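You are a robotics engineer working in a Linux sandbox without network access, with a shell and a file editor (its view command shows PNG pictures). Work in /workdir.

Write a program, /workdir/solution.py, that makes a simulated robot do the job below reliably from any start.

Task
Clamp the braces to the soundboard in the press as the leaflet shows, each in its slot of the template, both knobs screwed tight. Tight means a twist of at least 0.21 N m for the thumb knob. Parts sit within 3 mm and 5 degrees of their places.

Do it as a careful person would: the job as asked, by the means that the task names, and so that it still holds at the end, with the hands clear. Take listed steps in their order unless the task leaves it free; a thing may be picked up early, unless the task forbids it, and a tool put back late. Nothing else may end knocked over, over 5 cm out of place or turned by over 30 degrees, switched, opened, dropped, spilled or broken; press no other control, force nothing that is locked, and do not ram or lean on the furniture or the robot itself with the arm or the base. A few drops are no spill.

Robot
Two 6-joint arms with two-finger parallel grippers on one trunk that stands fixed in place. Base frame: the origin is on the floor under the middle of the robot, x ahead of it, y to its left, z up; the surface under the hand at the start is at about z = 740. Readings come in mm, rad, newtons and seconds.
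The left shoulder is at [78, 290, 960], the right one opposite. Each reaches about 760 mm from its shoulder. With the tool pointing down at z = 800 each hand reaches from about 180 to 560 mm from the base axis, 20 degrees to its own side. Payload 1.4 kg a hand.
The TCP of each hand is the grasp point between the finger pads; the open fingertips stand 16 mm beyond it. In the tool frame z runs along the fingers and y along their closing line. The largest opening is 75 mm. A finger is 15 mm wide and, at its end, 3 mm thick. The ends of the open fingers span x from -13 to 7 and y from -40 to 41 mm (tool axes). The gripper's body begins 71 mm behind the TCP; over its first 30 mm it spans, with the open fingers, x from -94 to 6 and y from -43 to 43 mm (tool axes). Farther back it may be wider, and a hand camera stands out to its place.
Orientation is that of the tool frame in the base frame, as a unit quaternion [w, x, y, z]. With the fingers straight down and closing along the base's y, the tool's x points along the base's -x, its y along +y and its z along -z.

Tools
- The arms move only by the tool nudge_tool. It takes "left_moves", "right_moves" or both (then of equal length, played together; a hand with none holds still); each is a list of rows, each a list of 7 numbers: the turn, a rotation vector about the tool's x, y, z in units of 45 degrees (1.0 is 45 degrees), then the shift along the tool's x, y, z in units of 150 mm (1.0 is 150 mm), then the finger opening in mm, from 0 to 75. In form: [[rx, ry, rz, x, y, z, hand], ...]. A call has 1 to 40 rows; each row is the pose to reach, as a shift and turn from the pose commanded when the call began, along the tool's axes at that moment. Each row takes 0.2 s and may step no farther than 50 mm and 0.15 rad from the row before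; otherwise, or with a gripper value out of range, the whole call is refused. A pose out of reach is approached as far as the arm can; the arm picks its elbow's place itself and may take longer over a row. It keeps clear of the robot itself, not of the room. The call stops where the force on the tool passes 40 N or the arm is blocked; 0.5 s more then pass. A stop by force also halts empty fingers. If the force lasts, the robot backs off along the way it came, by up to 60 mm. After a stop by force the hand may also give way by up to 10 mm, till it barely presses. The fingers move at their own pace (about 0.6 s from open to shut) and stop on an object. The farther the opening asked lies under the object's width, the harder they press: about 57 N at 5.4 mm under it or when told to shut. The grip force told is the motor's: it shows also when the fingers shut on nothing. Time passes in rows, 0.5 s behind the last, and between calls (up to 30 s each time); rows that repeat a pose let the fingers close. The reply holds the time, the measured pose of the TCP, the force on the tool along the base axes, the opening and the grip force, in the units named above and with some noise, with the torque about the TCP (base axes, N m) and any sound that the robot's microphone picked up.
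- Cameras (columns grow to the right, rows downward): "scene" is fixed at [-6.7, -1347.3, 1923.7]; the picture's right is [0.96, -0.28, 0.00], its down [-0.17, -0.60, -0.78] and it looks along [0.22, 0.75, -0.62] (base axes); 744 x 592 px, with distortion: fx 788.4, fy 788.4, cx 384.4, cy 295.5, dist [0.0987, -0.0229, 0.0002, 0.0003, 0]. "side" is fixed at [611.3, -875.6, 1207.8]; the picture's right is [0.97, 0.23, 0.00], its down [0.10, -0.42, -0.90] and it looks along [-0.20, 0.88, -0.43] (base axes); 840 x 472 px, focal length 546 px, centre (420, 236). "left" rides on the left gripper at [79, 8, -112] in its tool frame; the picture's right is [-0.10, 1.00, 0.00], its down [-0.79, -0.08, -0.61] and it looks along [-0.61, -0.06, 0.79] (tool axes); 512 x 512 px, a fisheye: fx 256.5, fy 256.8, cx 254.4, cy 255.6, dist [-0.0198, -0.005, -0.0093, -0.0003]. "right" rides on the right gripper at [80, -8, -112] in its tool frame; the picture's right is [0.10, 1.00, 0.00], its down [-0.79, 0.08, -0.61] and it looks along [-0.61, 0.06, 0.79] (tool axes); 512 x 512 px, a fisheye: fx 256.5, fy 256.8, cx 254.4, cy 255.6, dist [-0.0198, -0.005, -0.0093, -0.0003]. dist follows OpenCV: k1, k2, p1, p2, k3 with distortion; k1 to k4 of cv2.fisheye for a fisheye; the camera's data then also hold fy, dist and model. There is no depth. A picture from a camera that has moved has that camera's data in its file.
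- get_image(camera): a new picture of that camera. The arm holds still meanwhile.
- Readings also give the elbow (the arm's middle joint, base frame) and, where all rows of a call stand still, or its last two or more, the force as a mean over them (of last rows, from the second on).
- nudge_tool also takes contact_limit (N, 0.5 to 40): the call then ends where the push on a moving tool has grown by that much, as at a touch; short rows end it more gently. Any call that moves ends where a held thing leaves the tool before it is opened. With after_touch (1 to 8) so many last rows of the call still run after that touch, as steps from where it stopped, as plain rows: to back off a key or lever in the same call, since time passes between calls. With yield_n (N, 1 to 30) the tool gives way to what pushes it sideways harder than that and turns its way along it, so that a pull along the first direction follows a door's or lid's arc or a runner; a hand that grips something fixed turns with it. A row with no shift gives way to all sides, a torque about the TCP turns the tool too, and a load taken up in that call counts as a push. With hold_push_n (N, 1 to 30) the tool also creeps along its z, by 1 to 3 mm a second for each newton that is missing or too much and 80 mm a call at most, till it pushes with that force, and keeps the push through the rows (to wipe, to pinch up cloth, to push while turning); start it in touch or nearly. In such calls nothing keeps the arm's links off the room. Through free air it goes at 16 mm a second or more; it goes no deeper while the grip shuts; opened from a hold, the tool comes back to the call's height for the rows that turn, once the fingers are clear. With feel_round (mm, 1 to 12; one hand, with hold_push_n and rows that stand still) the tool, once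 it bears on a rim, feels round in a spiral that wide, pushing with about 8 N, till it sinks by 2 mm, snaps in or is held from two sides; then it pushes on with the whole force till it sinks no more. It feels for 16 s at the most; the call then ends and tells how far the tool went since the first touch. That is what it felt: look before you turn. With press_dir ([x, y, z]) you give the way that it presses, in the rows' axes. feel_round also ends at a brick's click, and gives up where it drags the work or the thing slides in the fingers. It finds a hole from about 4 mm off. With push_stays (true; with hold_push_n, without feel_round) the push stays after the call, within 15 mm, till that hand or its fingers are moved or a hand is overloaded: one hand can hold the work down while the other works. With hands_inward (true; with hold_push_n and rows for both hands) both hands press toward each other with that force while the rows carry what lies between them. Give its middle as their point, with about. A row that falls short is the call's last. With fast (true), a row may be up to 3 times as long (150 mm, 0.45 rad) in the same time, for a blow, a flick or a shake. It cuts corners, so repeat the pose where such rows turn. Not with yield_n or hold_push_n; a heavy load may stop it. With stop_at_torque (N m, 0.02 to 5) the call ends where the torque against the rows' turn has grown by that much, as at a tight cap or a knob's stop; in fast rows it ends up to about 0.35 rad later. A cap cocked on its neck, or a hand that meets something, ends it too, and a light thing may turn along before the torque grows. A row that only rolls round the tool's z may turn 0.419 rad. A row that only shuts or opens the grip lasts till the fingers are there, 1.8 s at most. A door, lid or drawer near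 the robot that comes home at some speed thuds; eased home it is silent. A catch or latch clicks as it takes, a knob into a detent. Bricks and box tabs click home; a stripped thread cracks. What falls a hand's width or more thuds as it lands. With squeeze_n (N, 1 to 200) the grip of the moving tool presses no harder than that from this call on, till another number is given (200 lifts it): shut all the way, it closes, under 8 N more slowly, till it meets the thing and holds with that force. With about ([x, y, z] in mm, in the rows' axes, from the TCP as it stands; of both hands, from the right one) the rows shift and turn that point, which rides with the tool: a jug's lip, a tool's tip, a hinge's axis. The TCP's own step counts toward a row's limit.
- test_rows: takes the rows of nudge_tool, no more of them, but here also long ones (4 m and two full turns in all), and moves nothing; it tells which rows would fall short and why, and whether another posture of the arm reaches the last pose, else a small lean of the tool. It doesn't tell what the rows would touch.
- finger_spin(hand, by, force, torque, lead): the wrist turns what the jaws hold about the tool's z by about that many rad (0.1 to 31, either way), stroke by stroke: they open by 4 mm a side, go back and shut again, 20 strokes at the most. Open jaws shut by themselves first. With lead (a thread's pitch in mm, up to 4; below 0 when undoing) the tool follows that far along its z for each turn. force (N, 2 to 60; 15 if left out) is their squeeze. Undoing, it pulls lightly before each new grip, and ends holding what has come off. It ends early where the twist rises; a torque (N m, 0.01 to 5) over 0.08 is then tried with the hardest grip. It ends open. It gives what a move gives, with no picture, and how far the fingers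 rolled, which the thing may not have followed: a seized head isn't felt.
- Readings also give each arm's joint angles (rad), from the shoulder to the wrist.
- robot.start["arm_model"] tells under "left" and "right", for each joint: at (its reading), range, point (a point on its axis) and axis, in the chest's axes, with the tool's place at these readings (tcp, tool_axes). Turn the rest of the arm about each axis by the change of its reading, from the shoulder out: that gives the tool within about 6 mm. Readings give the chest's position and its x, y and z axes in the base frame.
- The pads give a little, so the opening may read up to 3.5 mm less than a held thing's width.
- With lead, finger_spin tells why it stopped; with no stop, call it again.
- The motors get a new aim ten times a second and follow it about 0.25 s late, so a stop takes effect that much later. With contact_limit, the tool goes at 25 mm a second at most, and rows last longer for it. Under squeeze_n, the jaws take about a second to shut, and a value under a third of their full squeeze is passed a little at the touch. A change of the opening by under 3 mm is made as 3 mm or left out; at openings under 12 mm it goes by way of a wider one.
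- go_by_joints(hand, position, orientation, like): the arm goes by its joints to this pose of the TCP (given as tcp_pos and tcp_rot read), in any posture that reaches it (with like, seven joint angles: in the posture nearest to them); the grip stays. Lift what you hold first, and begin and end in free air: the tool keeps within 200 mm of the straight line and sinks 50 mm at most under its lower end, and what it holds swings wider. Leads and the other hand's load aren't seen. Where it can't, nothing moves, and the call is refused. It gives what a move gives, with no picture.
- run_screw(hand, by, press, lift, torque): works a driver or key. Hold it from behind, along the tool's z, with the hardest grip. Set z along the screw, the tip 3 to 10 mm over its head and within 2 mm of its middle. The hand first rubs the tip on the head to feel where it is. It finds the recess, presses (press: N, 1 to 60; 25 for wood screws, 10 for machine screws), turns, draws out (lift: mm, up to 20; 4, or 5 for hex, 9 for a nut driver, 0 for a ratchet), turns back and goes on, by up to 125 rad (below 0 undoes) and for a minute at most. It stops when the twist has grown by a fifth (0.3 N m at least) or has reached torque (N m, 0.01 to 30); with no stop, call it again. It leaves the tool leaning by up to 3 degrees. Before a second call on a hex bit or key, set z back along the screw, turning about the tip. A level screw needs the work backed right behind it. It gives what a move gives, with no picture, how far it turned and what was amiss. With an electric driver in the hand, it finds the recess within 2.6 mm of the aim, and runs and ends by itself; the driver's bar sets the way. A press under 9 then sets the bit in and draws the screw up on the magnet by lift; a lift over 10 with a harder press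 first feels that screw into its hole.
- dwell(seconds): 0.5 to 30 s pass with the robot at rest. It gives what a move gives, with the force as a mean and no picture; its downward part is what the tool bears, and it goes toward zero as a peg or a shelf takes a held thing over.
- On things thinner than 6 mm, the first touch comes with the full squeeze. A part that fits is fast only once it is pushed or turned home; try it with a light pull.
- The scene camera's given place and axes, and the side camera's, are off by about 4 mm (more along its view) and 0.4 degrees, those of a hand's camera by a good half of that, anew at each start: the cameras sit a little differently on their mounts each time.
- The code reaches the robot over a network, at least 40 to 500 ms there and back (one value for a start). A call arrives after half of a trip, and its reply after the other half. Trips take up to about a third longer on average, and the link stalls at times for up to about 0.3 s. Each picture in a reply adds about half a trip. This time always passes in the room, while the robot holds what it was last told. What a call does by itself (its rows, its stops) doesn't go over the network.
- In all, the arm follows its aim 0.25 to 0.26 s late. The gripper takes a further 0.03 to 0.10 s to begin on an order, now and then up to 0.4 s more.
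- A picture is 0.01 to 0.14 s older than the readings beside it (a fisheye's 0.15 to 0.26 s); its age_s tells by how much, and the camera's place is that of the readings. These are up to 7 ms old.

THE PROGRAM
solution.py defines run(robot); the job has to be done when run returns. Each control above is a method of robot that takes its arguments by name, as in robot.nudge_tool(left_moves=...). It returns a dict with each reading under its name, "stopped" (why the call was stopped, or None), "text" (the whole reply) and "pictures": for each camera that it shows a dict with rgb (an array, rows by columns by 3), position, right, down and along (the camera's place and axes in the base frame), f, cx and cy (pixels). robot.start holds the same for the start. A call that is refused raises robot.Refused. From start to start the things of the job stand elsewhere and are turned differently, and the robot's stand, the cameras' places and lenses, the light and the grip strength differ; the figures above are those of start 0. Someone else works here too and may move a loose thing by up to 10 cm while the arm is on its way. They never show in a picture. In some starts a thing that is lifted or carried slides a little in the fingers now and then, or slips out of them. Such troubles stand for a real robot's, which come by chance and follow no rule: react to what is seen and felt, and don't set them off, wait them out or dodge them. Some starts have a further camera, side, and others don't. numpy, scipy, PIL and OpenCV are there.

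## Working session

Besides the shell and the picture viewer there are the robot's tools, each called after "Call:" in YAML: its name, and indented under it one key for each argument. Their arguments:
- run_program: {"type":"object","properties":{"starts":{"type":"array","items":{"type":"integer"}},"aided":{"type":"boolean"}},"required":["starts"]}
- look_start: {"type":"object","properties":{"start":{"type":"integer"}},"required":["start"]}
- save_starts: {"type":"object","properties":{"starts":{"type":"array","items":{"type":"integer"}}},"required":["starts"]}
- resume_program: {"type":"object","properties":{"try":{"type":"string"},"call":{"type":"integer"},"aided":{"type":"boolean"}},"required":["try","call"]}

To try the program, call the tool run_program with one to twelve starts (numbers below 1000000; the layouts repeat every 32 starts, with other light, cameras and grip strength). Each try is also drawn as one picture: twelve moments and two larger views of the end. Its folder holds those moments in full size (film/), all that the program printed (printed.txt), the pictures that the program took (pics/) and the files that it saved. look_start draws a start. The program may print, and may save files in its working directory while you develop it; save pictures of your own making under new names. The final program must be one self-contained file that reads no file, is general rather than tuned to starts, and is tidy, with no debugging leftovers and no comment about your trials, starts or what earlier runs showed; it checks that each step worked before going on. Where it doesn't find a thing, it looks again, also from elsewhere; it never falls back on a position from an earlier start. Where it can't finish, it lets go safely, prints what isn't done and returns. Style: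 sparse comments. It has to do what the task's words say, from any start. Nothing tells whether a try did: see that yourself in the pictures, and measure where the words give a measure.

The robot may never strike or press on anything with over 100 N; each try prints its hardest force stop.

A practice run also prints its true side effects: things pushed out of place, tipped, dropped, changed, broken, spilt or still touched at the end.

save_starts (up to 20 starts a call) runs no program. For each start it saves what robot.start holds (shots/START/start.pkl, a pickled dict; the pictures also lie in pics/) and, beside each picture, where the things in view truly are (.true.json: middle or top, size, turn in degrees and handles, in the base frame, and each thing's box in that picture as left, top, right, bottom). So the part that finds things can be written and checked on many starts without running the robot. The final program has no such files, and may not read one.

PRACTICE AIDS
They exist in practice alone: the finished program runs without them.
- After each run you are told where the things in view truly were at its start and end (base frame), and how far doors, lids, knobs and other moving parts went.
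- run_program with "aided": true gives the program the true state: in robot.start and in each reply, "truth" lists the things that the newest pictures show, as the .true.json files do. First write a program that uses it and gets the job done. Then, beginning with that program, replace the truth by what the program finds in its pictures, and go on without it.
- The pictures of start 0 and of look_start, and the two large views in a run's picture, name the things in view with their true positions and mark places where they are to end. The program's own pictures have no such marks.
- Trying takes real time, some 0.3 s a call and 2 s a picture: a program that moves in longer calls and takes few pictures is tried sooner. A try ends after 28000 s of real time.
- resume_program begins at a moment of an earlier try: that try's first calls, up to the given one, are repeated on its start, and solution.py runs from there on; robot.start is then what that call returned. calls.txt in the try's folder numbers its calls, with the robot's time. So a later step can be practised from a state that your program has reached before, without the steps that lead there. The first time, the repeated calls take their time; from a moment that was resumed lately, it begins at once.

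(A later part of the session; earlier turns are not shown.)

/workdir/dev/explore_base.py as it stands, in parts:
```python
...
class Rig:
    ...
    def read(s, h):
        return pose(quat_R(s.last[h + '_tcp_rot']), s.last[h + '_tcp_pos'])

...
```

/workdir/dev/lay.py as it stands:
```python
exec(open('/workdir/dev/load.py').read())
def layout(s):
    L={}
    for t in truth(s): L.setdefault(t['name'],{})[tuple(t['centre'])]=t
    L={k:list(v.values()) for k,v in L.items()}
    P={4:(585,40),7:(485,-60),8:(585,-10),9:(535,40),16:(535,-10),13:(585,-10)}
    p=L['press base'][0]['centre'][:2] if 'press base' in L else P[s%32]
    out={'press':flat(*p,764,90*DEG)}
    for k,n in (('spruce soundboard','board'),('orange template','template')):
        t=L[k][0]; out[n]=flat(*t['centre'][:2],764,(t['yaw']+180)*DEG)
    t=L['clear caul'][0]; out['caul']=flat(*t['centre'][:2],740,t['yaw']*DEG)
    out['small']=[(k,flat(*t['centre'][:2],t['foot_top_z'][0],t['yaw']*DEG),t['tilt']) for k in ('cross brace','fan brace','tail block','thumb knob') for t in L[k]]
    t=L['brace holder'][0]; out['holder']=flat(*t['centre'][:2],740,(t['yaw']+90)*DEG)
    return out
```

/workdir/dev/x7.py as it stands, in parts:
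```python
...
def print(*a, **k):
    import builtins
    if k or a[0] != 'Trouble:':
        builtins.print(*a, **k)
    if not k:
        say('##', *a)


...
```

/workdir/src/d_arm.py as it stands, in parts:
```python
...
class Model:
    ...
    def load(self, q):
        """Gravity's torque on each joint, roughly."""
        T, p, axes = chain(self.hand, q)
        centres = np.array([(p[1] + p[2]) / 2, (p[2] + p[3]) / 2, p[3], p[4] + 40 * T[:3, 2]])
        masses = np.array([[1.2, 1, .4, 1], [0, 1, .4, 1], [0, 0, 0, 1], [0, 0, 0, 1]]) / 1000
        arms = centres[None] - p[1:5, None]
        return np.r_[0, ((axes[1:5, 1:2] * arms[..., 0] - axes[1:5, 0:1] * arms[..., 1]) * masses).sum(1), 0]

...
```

```bash
cd /workdir && cat src/i_job.py; cat dev/load.py; cat dev/tr.sh; cat dev/sub.py
```

```text
# The job

HALF_TURN = flat(yaw=np.pi)
CUES = {BOARD: wooden, TEMPLATE: orange, CAUL: wooden}


class Job(Hands):

    def __init__(self, robot):
        super().__init__(robot)
        self.plates, self.scanned, self.work = {}, set(), None

    def nearer(self, point):
        return self.arm('left' if point[1] > 0 else 'right')

    def survey(self):
        x, y = self.press.X[:2, 3]
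        for hand, shape in (('right', TEMPLATE), ('left', BOARD)):
            if shape not in self.plates:
                places = [(x + ahead, y + SIDE[hand] * aside) for aside in (280, 420) for ahead in (-70, -200, 50)]
                pic, fit = self.find(self.arm(hand), shape, TABLE + 24, CUES[shape], places)
                self.learn(pic, fit, TABLE + 24)
                self.plates[shape] = Thing(shape, levelled(fit.X, TABLE + 24))
                self.things += [self.plates[shape], Thing(REST, levelled(fit.X, TABLE))]
        pic, fit = self.find(self.nearer((x, y)), CAUL, TABLE, wooden, [(x - 185, y), (x - 185, y + 80), (x - 185, y - 80)])
        self.plates[CAUL] = Thing(CAUL, levelled(fit.X, TABLE))
        self.things.append(self.plates[CAUL])

    def look_for(self, name, count):
        """Scans new places till so many of these parts are known; while none is, it scans them all again from other sides."""
        side = 1 if name == KNOB.name else -1
        places = [(x, y * side) for y in (250, 500, 50, -250, -500) for x in (330, 500, 670)[::1 if y % 100 else -1]]
        for turn in (0, 45, -45):
            for place in places:
                if sum(t.trust > .58 for t in self.loose(name)) < count and place not in self.scanned:
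                    self.scan(self.nearer(place), place, turn=turn)
                    self.scanned.add(place)
            if self.loose(name):
                return
            self.scanned, count = set(), 1
        raise Trouble(f'no {name} is to be seen')

    def inspect(self, thing):
        """Takes a close look at a small part; gives it as it is now seen."""
        self.work = thing
        self.things.remove(thing)
        for turn in (0, 40):
            near = [t for t in self.scan(self.nearer(thing.X[:3, 3]), thing.X[:3, 3], 200, 0, turn) if t.shape.name == thing.shape.name]
            if near:
                return min(near, key=lambda t: apart(t.X, thing.X))
        raise Trouble(f'the {thing.shape.name} is not where it was')

    def choose(self, name, count, targets):
        """The loose part of this name that is handiest for the targets."""
        def cost(thing):
            move = best_move(self.models, UPRIGHT.get(name, KNOB).grasps, thing.X, targets, self.boxes([thing]), 20, 1.0)
            return (move.cost if move else 20) + 5 * (thing.trust < .58) + 30 * (thing.shape in LYING.values())

        astray = [t for t in self.loose(name) if self.on_press(t.X)]
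        if astray:
            return astray[0]
        self.look_for(name, count - sum(t.shape.name == name for t in self.stack))
        return self.inspect(min(self.loose(name), key=cost))

    def fetch(self, thing, targets, rise):
        """Takes a thing by a grasp that suits one of the targets, putting it down on the way where that helps."""
        self.work = thing
        for stops in range(4):
            boxes = self.boxes([thing])
            move = direct = best_move(self.models, thing.shape.grasps, thing.X, targets, boxes, rise, 1.0)
            if not direct or direct.cost > 3 + 2 * stops:
                spots = [thing.X @ shift(-30)] if thing.shape is BOARD else self.spots(thing) if thing.shape in SMALL else []
                detour = spots and best_detour(self.models, thing.shape, thing.X, spots, targets, boxes, rise)
                if detour and (not direct or detour.cost + 1 + 2 * stops < direct.cost):
                    move = detour
            if not move:
                break
            arm = self.arm(move.hand)
            if not self.on_press(thing.X):
                thing.origin = thing.X
            self.take(arm, thing, move.grasp)
            if move is direct:
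                return arm, move.to
            self.put(arm, move.to)
        raise Trouble(f'the {thing.shape.name} cannot be reached')

    def lay_plate(self, shape, z):
        thing, home = self.plates[shape], self.press.X @ shift(z=z)
        targets = [home] + [home @ HALF_TURN] * (shape is CAUL)
        X = min(targets, key=lambda T: abs(yaw_of(inv(T) @ thing.X)))
        off = apply(inv(X) @ thing.X, HOLES) - HOLES
        if np.abs(off[:, :2]).max() < 3 and off[:, 2].max() + z < STUD_TOP - 5:
            move = best_move(self.models, shape.grasps, thing.X, [X], self.boxes([thing]), 10, 1.0)
            if not move:
                raise Trouble(f'the {shape.name} cannot be reached')
            arm = self.arm(move.hand)
            self.take(arm, thing, move.grasp, 0)
            press = self.over(arm, self.press)
        else:
            arm, X = self.fetch(thing, targets, STUD_TOP + 8 - z)
            press = self.onto_studs(arm, inv(home) @ X)
        turn = inv(home) @ X
        self.slide_down(arm, turn, press, z + thing.grasp.proud)
        self.let_go(arm, X, 9)
        if self.proud(arm, thing, self.press, shift(z=z) @ turn, (0, SHANK_TOP - z)).max() > 4.3:
            raise Trouble(f'the {shape.name} hangs on the studs')
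        self.settled(thing, X)

    def settled(self, thing, X):
        thing.X, self.work = X, None
        self.stack.append(thing)

    def stand_up(self, thing):
        """Rolls a brace that lies on its side, held by its ends, so far that it comes to stand on its foot when let go."""
        spots = self.spots(thing)

        def rolled(way):
            return [spot @ shift(z=8.6) @ pose(rx(way * 77 * DEG)) @ shift(z=-thing.shape.top / 2) for spot in spots]

        arm, X = self.fetch(thing, rolled(1) + rolled(-1), 20)
        foot = foot_side(*self.sighting, thing.shape)
        if foot * X[2, 1] > 0:
            self.put(arm, thing.origin)
            arm, X = self.fetch(thing, rolled(-foot), 20)
        self.put(arm, X)
        thing.X = levelled(X, TABLE)
        return self.inspect(thing)

    def set_brace(self, name, slot):
        template = self.plates[TEMPLATE]
        targets = [template.X @ slot, template.X @ slot @ HALF_TURN]
        thing = self.choose(name, len(SLOTS[name]), targets)
        while thing.shape is not UPRIGHT[name]:
            thing = self.stand_up(thing)
        arm, X = self.fetch(thing, targets, 20)
        place = inv(template.X) @ X
        self.insert(arm, template, place, TEMPLATE.top)
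        self.let_go(arm, X, 8)
        if self.proud(arm, thing, template, place, (0, 4)).max() > 2.2:
            raise Trouble(f'the {name} is not down in its slot')
        self.settled(thing, X)

    def start_knob(self, x):
        targets = [self.press.X @ flat(x, 0, THREAD_TOP, yaw) for yaw in np.arange(0, 360, 15) * DEG]
        middle = (self.press.X[0, 3] - 190, 0)
        if middle not in self.scanned:
            self.scan(self.arm('left'), middle)
            self.scanned.add(middle)
        thing = self.choose(KNOB.name, 2, targets)
        arm, X = self.fetch(thing, targets, 20)
        place = inv(self.press.X) @ X
        self.insert(arm, self.press, place, STUD_TOP - THREAD_TOP)
        self.let_go(arm, X, 10)
        if self.proud(arm, thing, self.press, place, (0,)).mean() > 6:
            raise Trouble('the knob is not on its stud')
        thing.turns, thing.idle, thing.tight = 0, [.08], False
        self.settled(thing, X)

    def tighten(self, x):
        """Screws the knob on this stud down, stroke by stroke, till the twist tells that it is tight."""
        place = shift(x, 0, CAUL_TOP)
        knob = min(self.stack, key=lambda t: apart(t.X, self.press.X @ place))
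        seat = (self.press.X @ place)[:3, 3]
        hand, grasp, start, end = best_sweep(self.models, seat, self.boxes([knob, self.press]))
        arm = self.arm(hand)
        arm.opening = grasp.opening
        self.travel(arm, arm.model.solve(shift(z=30) @ flat(*seat, start) @ grasp.G))
        seat = (self.base_in(arm.look(), self.press) @ place)[:3, 3]
        ready = flat(*seat, start) @ grasp.G
        arm.follow(arm.line(ready), .3)
        squeeze = 22
        while True:
            arm.settle(ready, 1.5, tries=2)
            arm.grip(0, squeeze_n=squeeze)
            if not 25 < arm.width < 35:
                raise Trouble('the fingers missed the knob')
            knob.turns += (start - end) / (2 * np.pi)
            step = 4 * DEG if knob.tight else 15 * DEG if knob.turns > 5.1 else start - end
            most = self.turn_knob(arm, seat, grasp, start, end, step, knob.idle)
            knob.tight = most > .17
            if most >= TIGHT:
                break
            if knob.turns > 14:
                raise Trouble('the knob does not get tight')
            squeeze = min(squeeze + 6 * knob.tight, 50)
        arm.rise(30)
        if self.proud(arm, knob, self.press, place, (0,)).mean() > 3:
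            raise Trouble('the knob is tight before it is down')

    def find_again(self, thing):
        """Looks for a thing around the place where it was last."""
        point = thing.X[:3, 3]
        if thing.shape in SMALL:
            if self.on_press(thing.X) and thing in self.things:
                return
            self.things = [t for t in self.things if t is not thing]
            self.scan(self.nearer(point), point)
            return
        if thing not in self.things:
            self.things.append(thing)
        loose = spread(np.array([3, 3, 2]), np.array([4, 4, 8]))
        for step in ((0, 0), (-70, 0), (0, 90), (0, -90), (70, 0)):
            pic = self.view(self.nearer(point), np.r_[point[:2] + step, TABLE + 24], 340, 10)
            starts = [thing.X] + [X for z in (TABLE, TABLE + 24) for X in guesses(pic, thing.shape, z, CUES[thing.shape], 3)]
            fits = [fit_at(pic, thing.shape.edges, X, loose) for X in starts]
            fit = max(fits, key=lambda f: f.good * f.share)
            if fit.share > .55 and fit.good > len(thing.shape.edges.P) / 8:
                thing.X = fit.X
                return
        raise Trouble(f'the {thing.shape.name} is not to be seen')

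    def free_hand(self):
        """Lifts the hand clear and puts down what it still holds."""
        arm = self.arms[self.busy]
        if arm.held and not arm.holds():
            arm.held.X, arm.held = arm.tool() @ arm.held.X, None
        if not arm.held:
            arm.grip(max(arm.opening, arm.width + 8))
        arm.rise(45)
        arm.anchor()
        if arm.held:
            self.put(arm, arm.held.origin)

    def recover(self):
        self.free_hand()
        if self.work:
            self.find_again(self.work)
            self.work = None

    def steps(self):
        yield 'finding the press', self.find_press, ()
        yield 'finding the plates', self.survey, ()
        yield 'the soundboard', self.lay_plate, (BOARD, 0)
        yield 'the template', self.lay_plate, (TEMPLATE, BOARD.top)
        for name, slots in SLOTS.items():
            for k, slot in enumerate(slots, 1):
                yield f'{name} {k}', self.set_brace, (name, slot)
        yield 'the caul', self.lay_plate, (CAUL, 18)
        for words, x in (('left', STUD), ('right', -STUD)):
            yield f'putting on the {words} knob', self.start_knob, (x,)
        for words, x in (('tightening the left', STUD), ('tightening the right', -STUD), ('rechecking the left', STUD)):
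            yield f'{words} knob', self.tighten, (x,)

    def attempt(self, step, args, refused):
        for trial in range(6):
            try:
                if trial:
                    self.recover()
                step(*args)
                return True
            except (Trouble, refused) as trouble:
                print('Trouble:', trouble)
        return False

    def withdraw(self):
        self.free_hand()
        self.park(self.arms[self.busy])


def run(robot):
    job = Job(robot)
    steps = list(job.steps())
    while steps and job.attempt(*steps[0][1:], robot.Refused):
        steps.pop(0)
    job.attempt(job.withdraw, (), robot.Refused)
    print('Not done: ' + ', '.join(words for words, _, _ in steps) if steps else 'The braces are clamped and both knobs are tight.')
exec(open('/workdir/dev/e.py').read().replace('__file__','"/workdir/dev/e.py"'))
def load(run):
    R=pickle.load(open(f'/workdir/runs/{run}/rec.pkl','rb'))
    files=[f for f in sorted(glob.glob(f'/workdir/runs/{run}/pics/*.png'),key=lambda f:int(os.path.basename(f).split('_')[0])) if not os.path.basename(f).startswith('000') and ('left' in f or 'right' in f)]
    def get(i):
        m=R['pics'][i]
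        f=files[i-len(R['pics'])]
        pic=Picture(dict(rgb=cv2.imread(f)[...,::-1],f=m['f'][0],fy=m['f'][1],cx=m['c'][0],cy=m['c'][1],dist=m['k']))
        pic.T,pic.cov,pic.q,pic.hand,pic.meta=m['T'],m['cov'],m['q'],m['hand'],m
        return pic.without(pic.shadow(finger_lumps(m['width'])+BODY,inv(m['mount']),2))
    return R,get
def truth(start):
    out={}
    for f in glob.glob(f'/workdir/shots/{start%32}/pics/*.true.json'):
        d=json.load(open(f))
        for t in (d['things'] if isinstance(d,dict) and 'things' in d else d):
            out[json.dumps({k:v for k,v in t.items() if 'box' not in k},sort_keys=True)]=t
    return list(out.values())
def crop(pic,items,uv,half=40,k=3,gain=1.5,label='',mask=False):
    im=draw(pic,items,k,gain,mask); im=np.pad(im,((half*k,half*k),(half*k,half*k),(0,0)))
    x,y=(np.clip(511-np.round(uv),0,511)*k).astype(int); im=im[y:y+2*half*k,x:x+2*half*k].copy()
    cv2.putText(im,label,(2,12),0,.42,(255,255,0),1)
    return im
def shapes_by_len():
    return {len(s.edges.P):s for s in [PRESS,BOARD,TEMPLATE,CAUL,KNOB,*LYING.values(),*UPRIGHT.values()]}
def shown(get,i,k=2,only=None,gain=1.4):
    pic=get(i); S=shapes_by_len()
    return draw(pic,[(S[f['E']].edges.coloured((0,0,0)),f['C']) for f in pic.meta['fits'] if f['E'] in S and (only is None or S[f['E']] in only)],k,gain,label=str(i))
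def calls(R,a,b,X=None):
    for c in R['calls']:
        if a<=c[7]<=b:
            T=c[8] if X is None else inv(X)@c[8]
            print(c[7],f'{c[1]:.1f}',apply(T,[2,0,14]).round(1),f'w{c[4]:.1f}','F',np.array(c[5]),'M',np.array(c[6]),'lag',((c[3]-c[2])/DEG).round(1))
def held_view(run,ids,half=60,k=4,both=False):
    R,get=load(run); S=shapes_by_len(); out=[]
    for i in ids:
        pic=get(i); F=pic.meta['fits']
        items=[(S[f['E']].edges.coloured((0,0,0)),f['C']) for f in F]
        out.append(crop(pic,items if both else items[:1],pic.lens(F[0]['C'][None,:3,3])[0],half,k,1.4,f'{run[4:]} {i}'))
    return out
#!/bin/bash
# troubles of a run, with repeats folded
for d in /workdir/runs/$1_start*; do echo "== $(basename $d) $(grep -c . $d/log.txt) lines"; grep -E "##|Error|File" $d/log.txt | sed -e 's/## Trouble: //' -e 's/; the commanded pose.*//' -e 's/the \(left\|right\) arm was stopped: //' | awk '{k=$0; sub(/^\[[^]]*\] /,"",k); if(k==last){n++} else {if(n)printf " (+%d)",n; if(NR>1)printf "\n"; printf "  %s",substr($0,1,150); n=0}; last=k} END{if(n)printf " (+%d)",n; printf "\n"}'; done
def sub(f,a,b,n=1):
    s=open('/workdir/src/'+f).read(); assert s.count(a)>=1,(f,a); assert n==0 or s.count(a)==n,(f,a,s.count(a)); open('/workdir/src/'+f,'w').write(s.replace(a,b))
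def swap(f,name,new):
    import re
    s=open('/workdir/src/'+f).read()
    m=re.search(r'^( *)(def|class) '+name+r'\b.*\n(?:(?:\1 +.*)?\n)*',s,re.M); assert m,name
    old=m.group(0); tail=old[len(old.rstrip('\n')):]
    open('/workdir/src/'+f,'w').write(s[:m.start()]+(new.strip('\n')+tail if new.strip() else '')+s[m.end():])
```

View /workdir/start0/pics/000_scene.png

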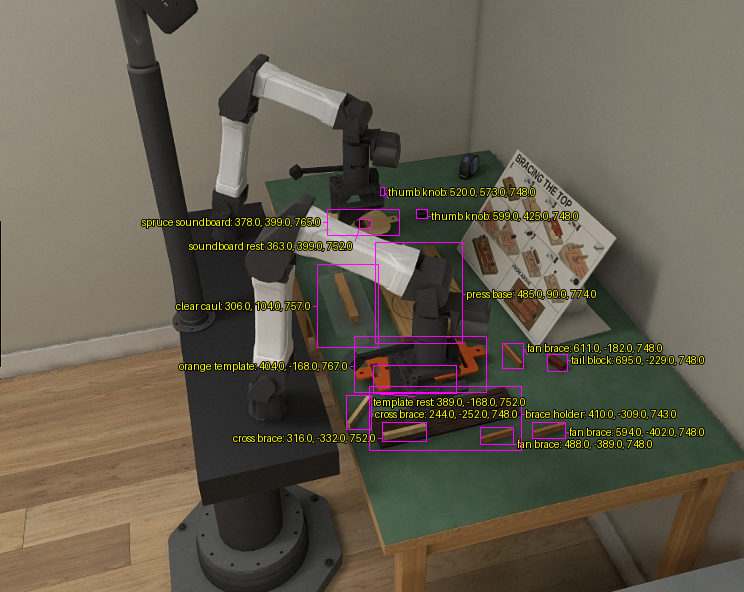

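```bash
cd /workdir && dev/tr.sh 031; python3 dev/lay.py | head -60
```

```text
== 031_start10 352 lines
  [911s c447 p115] stopped in row 7 (left hand): the held thing left the tool
  [1071s c535 p155] no knob is to be seen (+4)
  [1817s c943 p339] ## left: ['putting on the right knob'] real 1512
== 031_start11 35 lines
  [208s c123 p33] the template cannot be reached (+5)
  [263s c153 p38] ## left: ['the template'] real 202
== 031_start12 197 lines
  [947s c555 p125] the knob does not go in
  [1725s c919 p152] ## left: [] real 1924
== 031_start13 462 lines
  [374s c229 p71] the soundboard does not go onto the studs (+1)
  [1659s c908 p237] the fan brace does not go in
  [1966s c1065 p271] the press is not where it was (+2)
  [3558s c1825 p370] ## left: [] real 3334
== 031_start16 221 lines
  [236s c130 p38] the cross brace is not where it was
  [1803s c940 p177] ## left: [] real 1929
== 031_start19 176 lines
  [224s c119 p34] the fingers missed the template
  [666s c352 p91] the tail block is not where it was
  [1709s c825 p135] ## left: [] real 1734
== 031_start2 156 lines
  [576s c327 p88] the caul is not where it was
  [1379s c712 p122] ## left: [] real 1553
== 031_start20 94 lines
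  [612s c361 p82] the fan brace is not down in its slot
  [618s c366 p83] the fan brace is not where it was (+4)
  [654s c390 p87] ## left: ['fan brace 2'] real 610
== 031_start25 196 lines
  [246s c157 p47] the cross brace is not where it was
  [767s c438 p117] the caul hangs on the studs (+1)
  [897s c499 p139] the caul is not where it was
  [1095s c600 p164] the caul hangs on the studs (+2)
  [1314s c689 p193] ## left: ['the caul'] real 1645
== 031_start4 312 lines
  [888s c475 p116] the fan brace does not go in (+3)
  [2162s c1055 p230] the tail block cannot be reached (+5)
  [2236s c1100 p243] ## left: ['tail block 1'] real 2252
== 031_start5 146 lines
  [1048s c459 p110] the tail block is not where it was
  [1184s c526 p124] the tail block is not down in its slot
  [1193s c531 p125] the tail block is not where it was (+3)
  [1231s c550 p128] ## left: ['tail block 1'] real 1189
== 031_start8 118 lines
  [719s c352 p87] the fan brace does not go in
  [755s c367 p90] the fan brace is not where it was (+4)
  [860s c413 p105] ## left: ['fan brace 1'] real 763
```

```bash
cd /workdir && cat dev/lay.py | head -40; ls dev; cat dev/e.py | head -60
```

```text
exec(open('/workdir/dev/load.py').read())
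def layout(s):
    L={}
    for t in truth(s): L.setdefault(t['name'],{})[tuple(t['centre'])]=t
    L={k:list(v.values()) for k,v in L.items()}
    P={4:(585,40),7:(485,-60),8:(585,-10),9:(535,40),16:(535,-10),13:(585,-10)}
    p=L['press base'][0]['centre'][:2] if 'press base' in L else P[s%32]
    out={'press':flat(*p,764,90*DEG)}
    for k,n in (('spruce soundboard','board'),('orange template','template')):
        t=L[k][0]; out[n]=flat(*t['centre'][:2],764,(t['yaw']+180)*DEG)
    t=L['clear caul'][0]; out['caul']=flat(*t['centre'][:2],740,t['yaw']*DEG)
    out['small']=[(k,flat(*t['centre'][:2],t['foot_top_z'][0],t['yaw']*DEG),t['tilt']) for k in ('cross brace','fan brace','tail block','thumb knob') for t in L[k]]
    t=L['brace holder'][0]; out['holder']=flat(*t['centre'][:2],740,(t['yaw']+90)*DEG)
    return out
armdata.pkl
d.py
det.py
dett.py
e.py
ex1.py
ex2.py
ex3.py
ex4.py
explore_base.py
gt.py
hook.py
kin.py
lay.py
load.py
masks75.pkl
mount.pkl
parts_ba.pkl
pfit.py
plot.py
press_ba.pkl
src_before_knobs
sub.py
tr.sh
vis.py
x1.py
x2.py
x3.py
x4.py
x5.py
x6.py
x7.py
x8.py
x9.py
import os,pickle,glob,json,time,copy
_root=os.path.dirname(os.path.dirname(os.path.abspath(__file__)))
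for _f in sorted(glob.glob(_root+'/src/*.py')): exec(compile(open(_f).read(),_f,'exec'))
exec(open(_root+'/dev/plot.py').read())
np.set_printoptions(precision=2,suppress=True,linewidth=170)
def grid(ims,cols,out,size=None):
    ims=[np.clip(i,0,255).astype(np.uint8) for i in ims]
    if size: ims=[cv2.resize(i,size,interpolation=cv2.INTER_AREA if size[0]<i.shape[1] else cv2.INTER_CUBIC) for i in ims]
    h,w=max(i.shape[0] for i in ims),max(i.shape[1] for i in ims); rows=(len(ims)+cols-1)//cols
    W=np.zeros((rows*h,cols*w,3),np.uint8)
    for k,i in enumerate(ims): W[(k//cols)*h:(k//cols)*h+i.shape[0],(k%cols)*w:(k%cols)*w+i.shape[1]]=i
    cv2.imwrite(out,W[...,::-1])
def draw(pic,items,k=2,gain=1.4,mask=False,label=''):
    im=pic.img*gain
    if mask: im=im*(.6+.4*pic.free[...,None])+(1-pic.free[...,None])*[0,0,50]
    im=cv2.resize(np.clip(im,0,255).astype(np.uint8),None,fx=k,fy=k,interpolation=cv2.INTER_CUBIC)
    for E,C in items:
        idx,uv,n,J=locate(pic,E,C)
        if not len(idx): continue
        off,st=find_edges(pic,uv,n,E.w[idx],E.kind[idx]==2,2)
        for p,o,f in zip(uv,off,st>3):
            cv2.circle(im,tuple(int(round(v*4)) for v in (p+.5)*k-.5),3,(0,255,0) if f and abs(o)<.8 else (255,0,255),-1,cv2.LINE_AA,2)
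    im=im[::-1,::-1].copy()
    if label: cv2.putText(im,label,(5,18),0,.55,(255,255,0),2)
    return im
```

```bash
cd /workdir && cat > /tmp/l.py <<'E'
exec(open('/workdir/dev/lay.py').read())
for s in range(32):
    L=layout(s)
    f=lambda X:f"({X[0,3]:.0f},{X[1,3]:.0f})"
    print(s,'P',f(L['press']),'B',f(L['board']),'T',f(L['template']),'C',f(L['caul']),' '.join(f"{n[0] if n[0]!='t' else n[:2]}{f(X)}{'L' if t>45 else ''}" for n,X,t in L['small']))
E
python3 /tmp/l.py; python3 -c "
import json;d=json.load(open('/workdir/start0/pics/000_scene.json'));print(d)"
```

```text
0 P (485,90) B (378,399) T (404,-168) C (306,104) c(244,-252) c(316,-332) f(594,-402) f(488,-389) f(611,-182) ta(695,-229) th(599,425) th(520,573)
1 P (585,-10) B (483,267) T (511,-255) C (383,2) c(693,-232) c(666,-322) f(365,-494) f(742,-472) f(462,-472) ta(331,-348) th(558,395) th(381,441)
2 P (485,40) B (343,318) T (410,-219) C (319,37) c(622,-290) c(237,-64) f(498,-524) f(422,-455) f(483,-299) ta(284,-465) th(578,394) th(471,542)
3 P (535,-110) B (548,189) T (460,-369) C (352,-107) c(393,-644) c(307,-350) f(679,-385) f(520,-441) f(605,-583) ta(275,-480) th(315,230) th(352,366)
4 P (585,40) B (567,320) T (510,-219) C (390,33) c(472,-457) c(398,-472) f(544,-301) f(550,-456) f(683,-476) ta(751,-240) th(402,511) th(529,460)
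5 P (535,40) B (540,373) T (464,-202) C (358,38) c(420,-296) c(557,-489) f(650,-159) f(549,-413)L f(392,-448) ta(712,-337) th(317,381) th(345,264)
6 P (535,40) B (438,359) T (458,-205) C (364,50) c(273,-393) c(493,-447) f(321,-272) f(410,-444) f(654,-187) ta(659,-368) th(380,250) th(578,403)
7 P (485,-60) B (410,215) T (401,-320) C (311,-80) c(422,-544) c(286,-556) f(361,-399) f(221,-357) f(661,-408) ta(611,-569) th(427,336) th(436,466)
8 P (585,-10) B (503,285) T (503,-283) C (387,-3) c(335,-238) c(438,-491) f(719,-224) f(387,-458) f(738,-417) ta(654,-333) th(725,181) th(420,440)
9 P (535,40) B (478,330) T (460,-219) C (343,25) c(308,-213) c(509,-295) f(623,-160) f(645,-456) f(662,-342) ta(418,-481) th(517,487) th(293,242)
10 P (485,90) B (362,376) T (444,-159) C (311,97) c(309,-428) c(272,-201) f(398,-400) f(534,-443) f(591,-396) ta(632,-276) th(541,569) th(442,620)
11 P (635,40) B (581,317) T (558,-205) C (443,46) c(402,-205) c(574,-437) f(758,-458) f(438,-439) f(753,-274) ta(533,-274) th(389,315) th(416,467)
12 P (485,-60) B (395,212) T (410,-319) C (314,-55) c(287,-243) c(707,-438) f(416,-530) f(261,-361) f(561,-409) ta(509,-562) th(477,412) th(543,199)
13 P (585,-10) B (505,266) T (510,-269) C (389,-31) c(652,-300) c(481,-533) f(715,-429) f(517,-423) f(712,-261) ta(355,-488) th(651,396) th(534,376)
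14 P (535,40) B (438,317) T (467,-208) C (326,41) c(293,-211) c(294,-466) f(479,-548) f(699,-333) f(391,-441) ta(646,-404) th(553,434) th(618,501)
15 P (485,-10) B (406,269) T (335,-294) C (312,-23) c(265,-499) c(379,-508) f(499,-316) f(585,-460) f(443,-509) ta(618,-201) th(401,438) th(507,391)
16 P (535,-10) B (522,282) T (440,-278) C (337,-6) c(459,-562) c(515,-216) f(456,-495) f(749,-224) f(368,-482) ta(646,-497) th(542,431) th(384,475)
17 P (585,-10) B (485,300) T (517,-271) C (401,-16) c(410,-379) c(533,-202) f(734,-400) f(653,-524) f(426,-538) ta(342,-301) th(676,473) th(513,489)
18 P (585,40) B (611,343) T (542,-211) C (402,48) c(557,-440) c(401,-431) f(498,-279) f(517,-373) f(361,-234) ta(614,-293) th(503,510) th(379,432)
19 P (535,-60) B (418,219) T (449,-311) C (341,-57) c(414,-568) c(332,-526) f(578,-555) f(499,-582) f(612,-375) ta(593,-280) th(356,142) th(410,408)
20 P (485,-10) B (435,298) T (514,-258) C (292,-16) c(286,-502) c(282,-259) f(479,-555) f(500,-462)L f(663,-307) ta(591,-454) th(576,228) th(273,298)
21 P (485,-10) B (413,305) T (410,-269) C (293,-13) c(338,-410) c(304,-543) f(590,-246) f(245,-291) f(406,-365) ta(369,-515) th(550,221) th(451,442)
22 P (535,40) B (469,363) T (469,-213) C (367,46) c(360,-331) c(310,-481) f(478,-298) f(483,-463) f(705,-389) ta(286,-163) th(391,519) th(701,283)
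23 P (485,40) B (380,308) T (419,-212) C (313,28) c(504,-458) c(588,-469) f(417,-331) f(352,-459) f(575,-331) ta(350,-301) th(335,475) th(440,480)
24 P (535,-60) B (462,227) T (450,-332) C (363,-71) c(391,-580) c(323,-564) f(532,-254) f(425,-506) f(602,-517)L ta(527,-567) th(353,389) th(605,424)
25 P (535,-110) B (401,191) T (460,-369) C (374,-119) c(307,-328) c(668,-577) f(425,-644) f(637,-337) f(388,-450) ta(474,-575) th(284,-118) th(574,346)
26 P (485,-110) B (362,170) T (410,-369) C (283,-126) c(290,-454) c(420,-610) f(344,-603) f(639,-536) f(667,-442) ta(254,-603) th(414,264) th(402,324)
27 P (485,40) B (419,333) T (437,-217) C (300,27) c(364,-512) c(476,-303) f(286,-175) f(464,-440) f(310,-267) ta(676,-286) th(511,444) th(439,486)
28 P (485,-60) B (432,231) T (410,-319) C (317,-80) c(334,-587) c(227,-542) f(438,-390) f(589,-532) f(471,-579) ta(542,-355) th(310,381) th(487,408)
29 P (535,90) B (402,378) T (458,-165) C (352,99) c(663,-366) c(674,-265) f(445,-275) f(295,-123) f(443,-385) ta(531,-323) th(422,576) th(389,464)
30 P (535,-10) B (414,291) T (477,-272) C (335,-12) c(746,-471) c(547,-535) f(442,-529) f(297,-518) f(686,-346) ta(287,-292) th(620,190) th(463,508)
31 P (535,90) B (432,383) T (460,-169) C (349,81) c(694,-206) c(306,-228) f(343,-408) f(281,-161) f(484,-411) ta(649,-371) th(670,312) th(438,565)
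{'position': [-6.7, -1347.3, 1923.7], 'right': [0.9597, -0.281, 0.0], 'down': [-0.1745, -0.5959, -0.7839], 'along': [0.2203, 0.7523, -0.6209], 'f': 788.4, 'cx': 384.4, 'cy': 295.5, 'fy': 788.4, 'dist': [0.0987, -0.0229, 0.0002, 0.0003, 0], 'model': 'radial', 'age_s': 0.034}
```

```bash
cd /workdir && grep -l -E "left the tool|slipped" runs/*/log.txt runs/*/printed.txt 2>/dev/null; for f in $(grep -l -E "left the tool|slipped" runs/*/log.txt); do echo == $f; grep -B2 -A3 -E "left the tool|slipped" $f | cut -c1-220 | head -14; done; ls runs | tail -40 | tr '\n' ' '
```

```text
runs/010_start5/log.txt
runs/010_start8/log.txt
runs/014_start0/log.txt
runs/019_start0/log.txt
runs/021_start0/log.txt
runs/022_start3/log.txt
runs/024_start12/log.txt
runs/031_start10/log.txt
runs/008_start0/printed.txt
runs/021_start0/printed.txt
== runs/010_start5/log.txt
  File "solution.py", line 657, in send
    raise Trouble(f"the {self.hand} arm was stopped: {reply['stopped'] or 'out of reach'}")
<run_path>.Trouble: the left arm was stopped: stopped in row 6 (left hand): the held thing left the tool; the commanded pose is now the measured one

== runs/010_start8/log.txt
  File "solution.py", line 657, in send
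    raise Trouble(f"the {self.hand} arm was stopped: {reply['stopped'] or 'out of reach'}")
<run_path>.Trouble: the left arm was stopped: stopped in row 20 (left hand): the held thing left the tool; the commanded pose is now the measured one

== runs/014_start0/log.txt
  File "solution.py", line 660, in send
    raise Trouble(f"the {self.hand} arm was stopped: {reply['stopped'] or 'out of reach'}")
<run_path>.Trouble: the left arm was stopped: stopped in row 7 (left hand): the held thing left the tool; the commanded pose is now the measured one

== runs/019_start0/log.txt
[1098s c549 p17] 14 w 32.0 0.0 [0.7  0.84 2.84] -74.4 [(801.0, -160.0, 0)] [-6.1, -0.2, 1.2] [0.06, -0.05, 0.0] [-0.26  1.99 -1.46  0.99 -0.6  -0.86] None
[1104s c551 p17] checkpoint s14
[1108s c554 p18] 15 w 32.0 12.9 [-0.09  0.    3.81] 58.6 [(801.0, -160.0, 0)] [-0.4, -0.8, -0.6] [-0.01, 0.02, 0.02] [0. 0. 0. 0. 0. 0.] the left arm was stopped: stopped in row 6 (left hand): the held thing left the too
[1108s c554 p18] t: 1107.7
left_tcp_pos: [483.4, 216.9, 827.8]
left_tcp_rot: [0.162, -0.413, 0.895, 0.047]
== runs/021_start0/log.txt
[1564s c789 p20] proud knob [-0.35 -0.14] [0.99, 1.0] [([485, -41, 801], -148, 0), ([485, 221, 801], 17, 0)]
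[1564s c789 p20] done tightening the right knob real 891
[1584s c796 p21] ## Trouble: the left arm was stopped: stopped in row 20 (left hand): the held thing left the tool; the commanded pose is now the measured one
[1604s c805 p22] ## Trouble: the left arm was stopped: stopped in row 23 (left hand): the held thing left the tool; the commanded pose is now the measured one
[1624s c813 p23] ## Trouble: the left arm was stopped: stopped in row 21 (left hand): the held thing left the tool; the commanded pose is now the measured one
[1644s c821 p24] ## Trouble: the left arm was stopped: stopped in row 24 (left hand): the held thing left the tool; the commanded pose is now the measured one
[1665s c830 p25] ## Trouble: the left arm was stopped: stopped in row 24 (left hand): the held thing left the tool; the commanded pose is now the measured one
[1685s c838 p26] ## Trouble: the left arm was stopped: stopped in row 24 (left hand): the held thing left the tool; the commanded pose is now the measured one
[1694s c842 p26] ## left: ['rechecking the left knob'] real 983
== runs/022_start3/log.txt
[136s c71 p19]    mend 7 [  2.85  -5.23 -11.38   0.74  -0.65   0.  ]
[150s c79 p20]    mend 7 [  3.87  -4.   -10.79   1.01  -0.36   0.  ]
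[154s c82 p21] ## Trouble: the left arm was stopped: stopped in row 7 (left hand): the held thing left the tool; the commanded pose is now the measured one
[181s c96 p26] ## Trouble: the soundboard is not to be seen
[200s c109 p31] ## Trouble: the soundboard is not to be seen
[219s c122 p36] ## Trouble: the soundboard is not to be seen
== runs/024_start12/log.txt
[50s c29 p11] done finding the press real 43
[68s c37 p14] done finding the plates real 59
[86s c46 p15] ## Trouble: the left arm was stopped: stopped in row 7 (left hand): the held thing left the tool; the commanded pose is now the measured one
[93s c51 p16] again soundboard [  0.01   0.     0.01 418.33 201.2  765.07] [([398, 211, 765], -178, 0)]
[105s c59 p18] took soundboard left tilt 15 [36.11 36.92 -3.27] span 30.6 width 31.0 calls 8
[118s c67 p18] put [  0.01   0.     0.01 388.33 200.96 765.15]
== runs/031_start10/log.txt
[894s c438 p113] scan [540. 575.] ['knob17@540,573 0.67']
[908s c446 p115] took @533,574 lean 0 knob left tilt 30 [ 0.    0.   10.23] span 30 width 28.2 calls 8
[911s c447 p115] ## Trouble: the left arm was stopped: stopped in row 7 (left hand): the held thing left the tool; the commanded pose is now the measured one
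[919s c452 p116] scan [599. 416.] []
[919s c452 p116] again knob [  0.03   0.01  -2.73 598.92 415.7  815.45] [([638, 521, 754], -95, 90), ([485, 221, 808], 178, 0)]
[922s c454 p117] scan [330 500] []
022_start19 022_start2 022_start3 022_start4 022_start6 022_start7 022_start9 023_start0 024_start10 024_start12 024_start13 024_start16 024_start19 024_start2 024_start20 024_start24 024_start25 024_start4 024_start5 024_start8 025_start16 025_start24 025_start25 026_start24 027_start24 028_start24 029_start24 030_start24 031_start10 031_start11 031_start12 031_start13 031_start16 031_start19 031_start2 031_start20 031_start25 031_start4 031_start5 031_start8 
```

```bash
cd /workdir && ls runs/031_start10; sed -n 1,12p runs/031_start10/calls.txt | cut -c1-200; sed -n 440,450p runs/031_start10/calls.txt | cut -c1-260; cat runs/031_start10/printed.txt | head -20
```

```text
calls.txt
ck_1.pkl
ck_10.pkl
ck_11.pkl
ck_12.pkl
ck_2.pkl
ck_3.pkl
ck_4.pkl
ck_5.pkl
ck_6.pkl
ck_7.pkl
ck_8.pkl
ck_9.pkl
film
film.png
log.txt
pics
printed.txt
rec.pkl
solution.py
1 1.0 s go_by_joints
2 4.5 s nudge_tool
3 5.6 s go_by_joints
4 8.3 s nudge_tool
5 12.8 s nudge_tool
6 13.2 s get_image
7 17.1 s nudge_tool
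8 17.5 s get_image
9 20.6 s nudge_tool
10 21.0 s get_image
11 24.2 s nudge_tool
12 24.6 s get_image
440 896.6 s get_image
441 899.7 s nudge_tool
442 901.4 s nudge_tool
443 903.7 s nudge_tool
444 905.0 s nudge_tool
445 907.5 s nudge_tool
446 907.9 s get_image
447 911.0 s nudge_tool
448 912.4 s nudge_tool
449 915.7 s nudge_tool
450 916.8 s go_by_joints
left: ['putting on the right knob'] real 1512
```

```bash
cd /workdir && grep -E "keys|rub|mend|Trouble|took" runs/031_start13/log.txt | sed -n 1,60p | cut -c1-190
```

```text
[93s c48 p16] took @538,305 lean 0 soundboard left tilt 20 [36.11 36.92 -2.91] span 30.6 width 31.6 calls 10
[116s c61 p18] took @563,292 lean 0 soundboard left tilt 35 [91.96 16.73 -1.99] span 52.0 width 51.7 calls 7
[132s c68 p19]    mend 5 [ 0.38 -0.21 -0.24  0.02 -0.39  0.  ]
[140s c74 p20]    mend 5 [ 0.3   0.39  0.34  0.   -0.4   0.  ]
[142s c76 p21]    mend 1 [ 0.59  0.53  0.27  0.07 -0.46  0.  ]
[142s c77 p22]    keys [-0.56 -1.95  4.95 -0.53 -1.    0.7 ] shares [0.83, 0.87]
[144s c79 p23]    keys [-1.31  2.24  4.25 -1.23 -2.79 -0.1 ] shares [0.84, 0.9]
[152s c81 p23]    rub False [-1.3 -0.3  2.1]: [ 2.  -1.9  1.1] [-1.8 -2.8  0.1]
[152s c82 p24]    keys [ 0.17 -1.94  0.86  0.19 -4.51 -1.25] shares [0.84, 0.87]
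[166s c91 p25]    mend 7 [ 0.12  0.56 -0.08  0.    0.    0.  ]
[170s c94 p26]    mend 2 [ 0.3   0.16  0.03 -0.03 -0.18  0.  ]
[170s c95 p27]    keys [-0.7  -1.71  6.33 -0.69 -1.08  3.58] shares [0.86, 0.91]
[172s c97 p28]    keys [-1.24 -1.82  0.88 -1.24 -1.39  0.78] shares [0.86, 0.9]
[180s c99 p28]    rub False [-1.2 -1.6  0.8]: [ 1.  -4.6  2.1] [-3.7 -4.1  3.3]
[180s c100 p29]    keys [-2.44 -4.3   2.7  -2.44 -5.67  3.25] shares [0.86, 0.88]
[191s c107 p30]    mend 5 [-0.15  0.26  0.2  -0.03  0.    0.  ]
[194s c110 p31]    mend 2 [-0.24  0.28 -0.21 -0.02 -0.28  0.  ]
[194s c111 p32]    keys [-0.5  -1.04  6.41 -0.48  0.17  3.47] shares [0.87, 0.91]
[197s c113 p33]    keys [-1.07 -1.37  1.03 -1.07 -1.08  0.57] shares [0.86, 0.9]
[204s c115 p33]    rub False [-1.1 -1.2  0.8]: [ 1.8 -3.1  2.2] [-2.2 -1.6  1.2]
[204s c116 p34]    keys [-0.89 -1.05  1.7  -0.88 -2.63  0.37] shares [0.83, 0.9]
[214s c122 p35]    mend 4 [ 0.12  0.73  0.21  0.   -0.02  0.  ]
[219s c126 p36]    mend 3 [ 0.33  0.28  0.3   0.   -0.15  0.  ]
[219s c127 p37]    keys [-0.83 -1.95  4.67 -0.82 -1.1   2.  ] shares [0.87, 0.91]
[221s c129 p38]    keys [-1.68 -2.87  1.95 -1.67 -1.91  0.52] shares [0.84, 0.88]
[229s c131 p38]    rub False [-1.7 -2.4  1.2]: [ 0.9 -3.7  2.1] [-3.1 -4.4  1.6]
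[229s c132 p39]    keys [-2.36 -3.93  1.07 -2.35 -6.23  0.91] shares [0.87, 0.87]
[241s c140 p40]    mend 6 [ 0.26  0.35  0.24  0.   -0.07  0.  ]
[245s c143 p41]    mend 2 [ 0.32 -0.06  0.14  0.   -0.32  0.  ]
[245s c144 p42]    keys [-0.67 -1.29  5.99 -0.64 -0.58  2.32] shares [0.86, 0.9]
[247s c146 p43]    keys [-1.23 -1.46  0.74 -1.23 -1.81  0.67] shares [0.86, 0.88]
[255s c148 p43]    rub False [-1.2 -1.6  0.7]: [ 1.6 -3.3  2. ] [-2.4 -2.6  0.6]
[255s c149 p44]    keys [ 0.22 -2.69  1.    0.23 -4.6  -1.13] shares [0.84, 0.89]
[262s c153 p45]    mend 2 [-0.01  0.24 -0.43  0.   -0.09  0.  ]
[262s c154 p46]    keys [-0.74 -1.    4.77 -0.74 -0.16  3.03] shares [0.83, 0.9]
[264s c156 p47]    keys [-1.51 -0.82  1.08 -1.5   0.34  0.75] shares [0.84, 0.89]
[272s c158 p47]    rub False [-1.5 -0.2  0.9]: [ 0.9 -2.9  2.8] [-1.7 -2.3  1.8]
[272s c159 p48]    keys [ 0.41 -2.49  1.18  0.43 -5.54  0.92] shares [0.83, 0.89]
[278s c163 p49]    mend 2 [ 0.34  0.45 -0.23  0.11  0.02  0.  ]
[290s c171 p50]    mend 7 [-0.86  0.37  0.13  0.13 -0.06  0.  ]
[293s c174 p51]    mend 2 [0.13 0.12 0.14 0.14 0.   0.  ]
[293s c175 p52]    keys [-0.59  0.41  2.75 -0.59  0.39  2.16] shares [0.8, 0.9]
[296s c177 p53]    keys [-0.63  0.85  1.1  -0.63  1.25  0.77] shares [0.86, 0.89]
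[304s c179 p53]    rub False [-0.6  1.   0.9]: [ 1.5 -1.9  2.2] [-2.2 -1.5  0.9]
[304s c180 p54]    keys [-0.47 -0.74  1.28 -0.45 -3.37 -0.79] shares [0.79, 0.87]
[315s c187 p55]    mend 5 [ 0.31  0.22 -0.18  0.11 -0.    0.  ]
[317s c189 p56]    mend 1 [ 0.43 -0.06 -0.27  0.   -0.5   0.  ]
[321s c192 p57]    mend 2 [-0.03 -0.03  0.16  0.   -0.49  0.  ]
[321s c193 p58]    keys [ 0.07 -2.35  5.86  0.12 -1.47  1.03] shares [0.81, 0.89]
[323s c195 p59]    keys [-0.09 -3.31  1.16  0.02 -2.56 -6.27] shares [0.84, 0.89]
[331s c200 p60]    mend 3 [-0.05 -0.2  -0.2  -0.18 -0.69  0.04]
[334s c203 p61]    mend 2 [ 0.05 -0.39 -0.24 -0.22 -0.65  0.04]
[334s c204 p62]    mend 0 [ 0.28 -0.49 -0.18 -0.21 -0.67  0.04]
[334s c205 p63]    keys [-1.13 -1.58  8.97 -1.06 -0.4   3.21] shares [0.81, 0.9]
[337s c207 p64]    keys [-1.38 -0.8   2.74 -1.37 -0.2   0.75] shares [0.84, 0.89]
[345s c209 p64]    rub False [-1.4 -0.5  1.7]: [ 2.  -2.7  1.9] [-3.6 -1.6  1.2]
[345s c210 p65]    keys [-1.57 -2.11  1.06 -1.56 -3.93  0.09] shares [0.87, 0.87]
[354s c215 p66]    mend 3 [-0.22  0.72  0.14  0.06 -0.1   0.  ]
[358s c219 p67]    mend 3 [ 0.6   0.54 -0.15  0.03 -0.29  0.  ]
[362s c222 p68]    mend 2 [ 0.4   0.46 -0.2   0.05 -0.33  0.  ]
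```

```bash
cd /workdir && python3 - <<'E'
import glob,re
for d in sorted(glob.glob('runs/031_start*')):
    L=open(d+'/log.txt').read().split('\n'); out=[]; n=0; t0=0
    for l in L:
        m=re.match(r'\[(\d+)s',l)
        if not m: continue
        if ' rub ' in l: n+=1
        if '] done' in l:
            t=int(m[1]); out.append(f"{t-t0}/{n}"); t0=t; n=0
    print(d[9:],' '.join(out))
E
grep -E "keys" runs/031_start{4,8}/log.txt | head -50 | cut -c10-130
```

```text
start10 59/0 15/0 58/0 89/0 88/2 61/2 145/3 59/2 58/2 98/2 75/0 84/2
start11 52/0 14/0 142/2
start12 50/0 18/0 77/0 63/0 101/2 85/2 59/2 55/2 57/2 63/2 45/0 343/9 108/3 278/0 289/0 25/0
start13 52/0 20/0 745/18 97/0 111/2 111/2 142/3 486/9 94/3 67/2 664/7 88/2 140/2 333/0 367/0 31/0
start16 49/0 19/0 100/0 54/0 131/2 50/2 75/2 65/2 85/2 74/2 314/10 80/2 58/2 298/0 314/0 28/0
start19 54/0 20/0 127/1 95/0 80/2 78/2 88/2 64/2 53/2 71/2 71/0 77/2 132/2 340/0 324/0 25/0
start2 51/0 14/0 44/0 56/0 78/2 65/2 85/2 40/2 61/2 72/2 64/0 66/2 50/2 289/0 296/0 39/0
start20 48/0 17/0 65/0 58/0 96/2 99/2 76/2
start25 48/0 18/0 103/1 53/0 100/2 72/2 67/2 67/2 68/2 61/2
start4 51/0 15/0 157/1 59/0 165/3 126/2 418/9 163/4 1004/32
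start5 62/0 17/0 152/2 86/0 122/2 84/2 99/2 211/5 206/2
start8 56/0 20/0 100/0 61/0 68/2 81/2
start4/log.txt:[123s c71 p21]    keys [-0.65 -1.73  8.7  -0.62 -0.92  4.45] shares [0.84, 0.89]
start4/log.txt:[126s c73 p22]    keys [-0.17 -2.57  0.33  0.01  7.05  0.32] shares [0.95, 0.92]
start4/log.txt:[133s c76 p23]    keys [-1.43 -1.57  0.9  -1.42 -3.71  0.54] shares [0.93, 0.93]
start4/log.txt:[152s c91 p27]    keys [-0.75 -1.36  4.95 -0.74 -0.35  2.15] shares [0.95, 0.91]
start4/log.txt:[154s c93 p28]    keys [ 0.24  0.09 -0.31  0.3   0.81 -6.03] shares [0.98, 0.95]
start4/log.txt:[163s c100 p30]    keys [-0.86 -1.45  8.3  -0.83 -0.3   4.6 ] shares [0.96, 0.91]
start4/log.txt:[166s c102 p31]    keys [ 0.11  0.16 -0.3   0.17  1.39 -5.7 ] shares [0.95, 0.94]
start4/log.txt:[174s c108 p33]    keys [-0.62 -1.72  6.34 -0.59 -0.71  2.47] shares [0.97, 0.92]
start4/log.txt:[177s c110 p34]    keys [ 0.26  0.23 -0.82  0.35  1.49 -7.26] shares [0.98, 0.94]
start4/log.txt:[184s c118 p38]    keys [-0.92 -2.4   8.8  -0.87 -0.99  3.8 ] shares [0.95, 0.9]
start4/log.txt:[187s c120 p39]    keys [  0.21  -0.9    0.37   0.44   0.99 -10.37] shares [0.93, 0.94]
start4/log.txt:[208s c136 p43]    keys [-0.69 -1.43  3.59 -0.68 -1.11  5.23] shares [0.96, 0.94]
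start4/log.txt:[211s c138 p44]    keys [ 0.47  1.59 -8.49  0.47  1.6  -9.  ] shares [0.95, 0.96]
start4/log.txt:[214s c140 p45]    keys [-0.34  0.37 17.95 -0.34  0.76 18.12] shares [0.9, 0.98]
start4/log.txt:[259s c166 p50]    keys [-0.24 -1.07  4.94 -0.24 -0.88  4.66] shares [0.81, 0.93]
start4/log.txt:[262s c168 p51]    keys [-0.46  0.63 -4.11 -0.46  0.59 -2.76] shares [0.79, 0.93]
start4/log.txt:[265s c170 p52]    keys [-0.33 -1.67 23.48 -0.33 -0.91 23.36] shares [0.73, 0.73, 0.95]
start4/log.txt:[272s c172 p53]    keys [-0.36 -0.69 19.77 -0.36 -0.13 20.67] shares [0.78, 0.96]
start4/log.txt:[371s c222 p64]    keys [ 1.47 -0.53 10.72  1.48 -0.77 11.63] shares [0.95, 0.97]
start4/log.txt:[404s c240 p68]    keys [ 1.12 -0.25 11.07  1.12 -0.41 10.64] shares [0.96, 0.96]
start4/log.txt:[441s c251 p69]    keys [ 0.71 -1.04  0.27  0.71 -0.62 -0.27] shares [0.84, 0.93]
start4/log.txt:[533s c298 p78]    keys [ 1.54 -0.53 11.72  1.54 -0.9  11.93] shares [0.87, 0.94]
start4/log.txt:[566s c308 p79]    keys [ 1.47 -1.08  0.5   1.48 -0.72 -0.71] shares [0.8, 0.95]
start4/log.txt:[608s c328 p84]    keys [0.71 0.14 2.72 0.71 0.26 3.7 ] shares [0.39, 0.63, 0.94]
start4/log.txt:[610s c330 p85]    keys [-0.2   0.21  0.85 -0.19  0.53  1.99] shares [0.55, 0.56, 0.93]
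start4/log.txt:[620s c338 p87]    keys [ 0.57 -1.06 11.3   0.59 -1.76 13.  ] shares [0.6, 0.6, 0.94]
start4/log.txt:[644s c347 p88]    keys [1.25 0.56 3.06 1.25 0.93 4.04] shares [0.6, 0.6, 0.92]
start4/log.txt:[646s c349 p89]    keys [1.4  1.22 0.56 1.4  1.57 1.36] shares [0.43, 0.51, 0.9]
start4/log.txt:[663s c361 p92]    keys [ 0.27 -0.67 10.48  0.33 -1.44 13.06] shares [0.61, 0.61, 0.92]
start4/log.txt:[685s c369 p93]    keys [0.32 0.89 2.58 0.32 0.53 2.49] shares [0.58, 0.58, 0.89]
start4/log.txt:[688s c371 p94]    keys [-0.04  0.94  0.33 -0.04  0.59  0.32] shares [0.5, 0.28, 0.89]
start4/log.txt:[697s c378 p96]    keys [ 1.7  -0.97 11.21  1.71 -0.24  9.93] shares [0.52, 0.53, 0.83]
start4/log.txt:[722s c387 p97]    keys [-0.23 -0.58  3.73 -0.23 -0.8   3.62] shares [0.57, 0.57, 0.91]
start4/log.txt:[724s c389 p98]    keys [-0.11  0.02  0.41 -0.11 -0.25  0.35] shares [0.5, 0.19, 0.87]
start4/log.txt:[745s c405 p102]    keys [-1.24 -1.09  9.79 -1.23 -1.15 10.6 ] shares [0.51, 0.52, 0.8]
start4/log.txt:[771s c415 p103]    keys [-1.57 -0.43  2.75 -1.53  1.4   4.21] shares [0.59, 0.58, 0.92]
start4/log.txt:[773s c417 p104]    keys [-3.67 -1.17  0.4  -3.63  0.88  1.57] shares [0.46, 0.32, 0.84]
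start4/log.txt:[783s c424 p106]    keys [ 0.44 -0.62  9.56  0.48 -0.94 11.74] shares [0.51, 0.5, 0.81]
start4/log.txt:[805s c432 p107]    keys [-0.85  0.96  2.31 -0.85  1.11  2.26] shares [0.52, 0.03, 0.78]
start4/log.txt:[808s c434 p108]    keys [-0.98  1.47 -0.03 -0.98  1.66 -0.48] shares [0.48, 0.47, 0.84]
start4/log.txt:[816s c440 p110]    keys [ 1.93 -1.98 12.24  1.95 -1.18 10.85] shares [0.52, 0.52, 0.85]
start4/log.txt:[841s c449 p111]    keys [ 1.12 -0.58  4.15  1.12 -0.49  4.16] shares [0.58, 0.58, 0.92]
start4/log.txt:[844s c451 p112]    keys [ 0.61 -0.12  0.42  0.61 -0.03  0.49] shares [0.52, 0.42, 0.86]
start4/log.txt:[867s c469 p116]    keys [-1.37 -1.57 11.32 -1.33 -1.99 13.54] shares [0.51, 0.51, 0.9]
start4/log.txt:[937s c500 p121]    keys [0.45 0.42 3.4  0.45 1.11 3.58] shares [0.53, 0.59, 0.9]
start4/log.txt:[940s c502 p122]    keys [-1.4   0.46 -0.11 -1.39  1.34  0.17] shares [0.55, 0.63, 0.92]
start4/log.txt:[954s c514 p126]    keys [ 0.78 -1.19 12.58  0.79 -2.02 13.34] shares [0.69, 0.72, 0.9]
start4/log.txt:[985s c523 p127]    keys [-0.75 -0.54  0.25 -0.75 -0.41  0.22] shares [0.44, 0.58, 0.94]
start4/log.txt:[1025s c543 p132]    keys [-0.05  0.12  2.31 -0.04  0.17  3.4 ] shares [0.64, 0.6, 0.95]
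start4/log.txt:[1028s c545 p133]    keys [-0.72  0.96 -1.24 -0.71  1.3  -0.4 ] shares [0.47, 0.9, 0.94]
```

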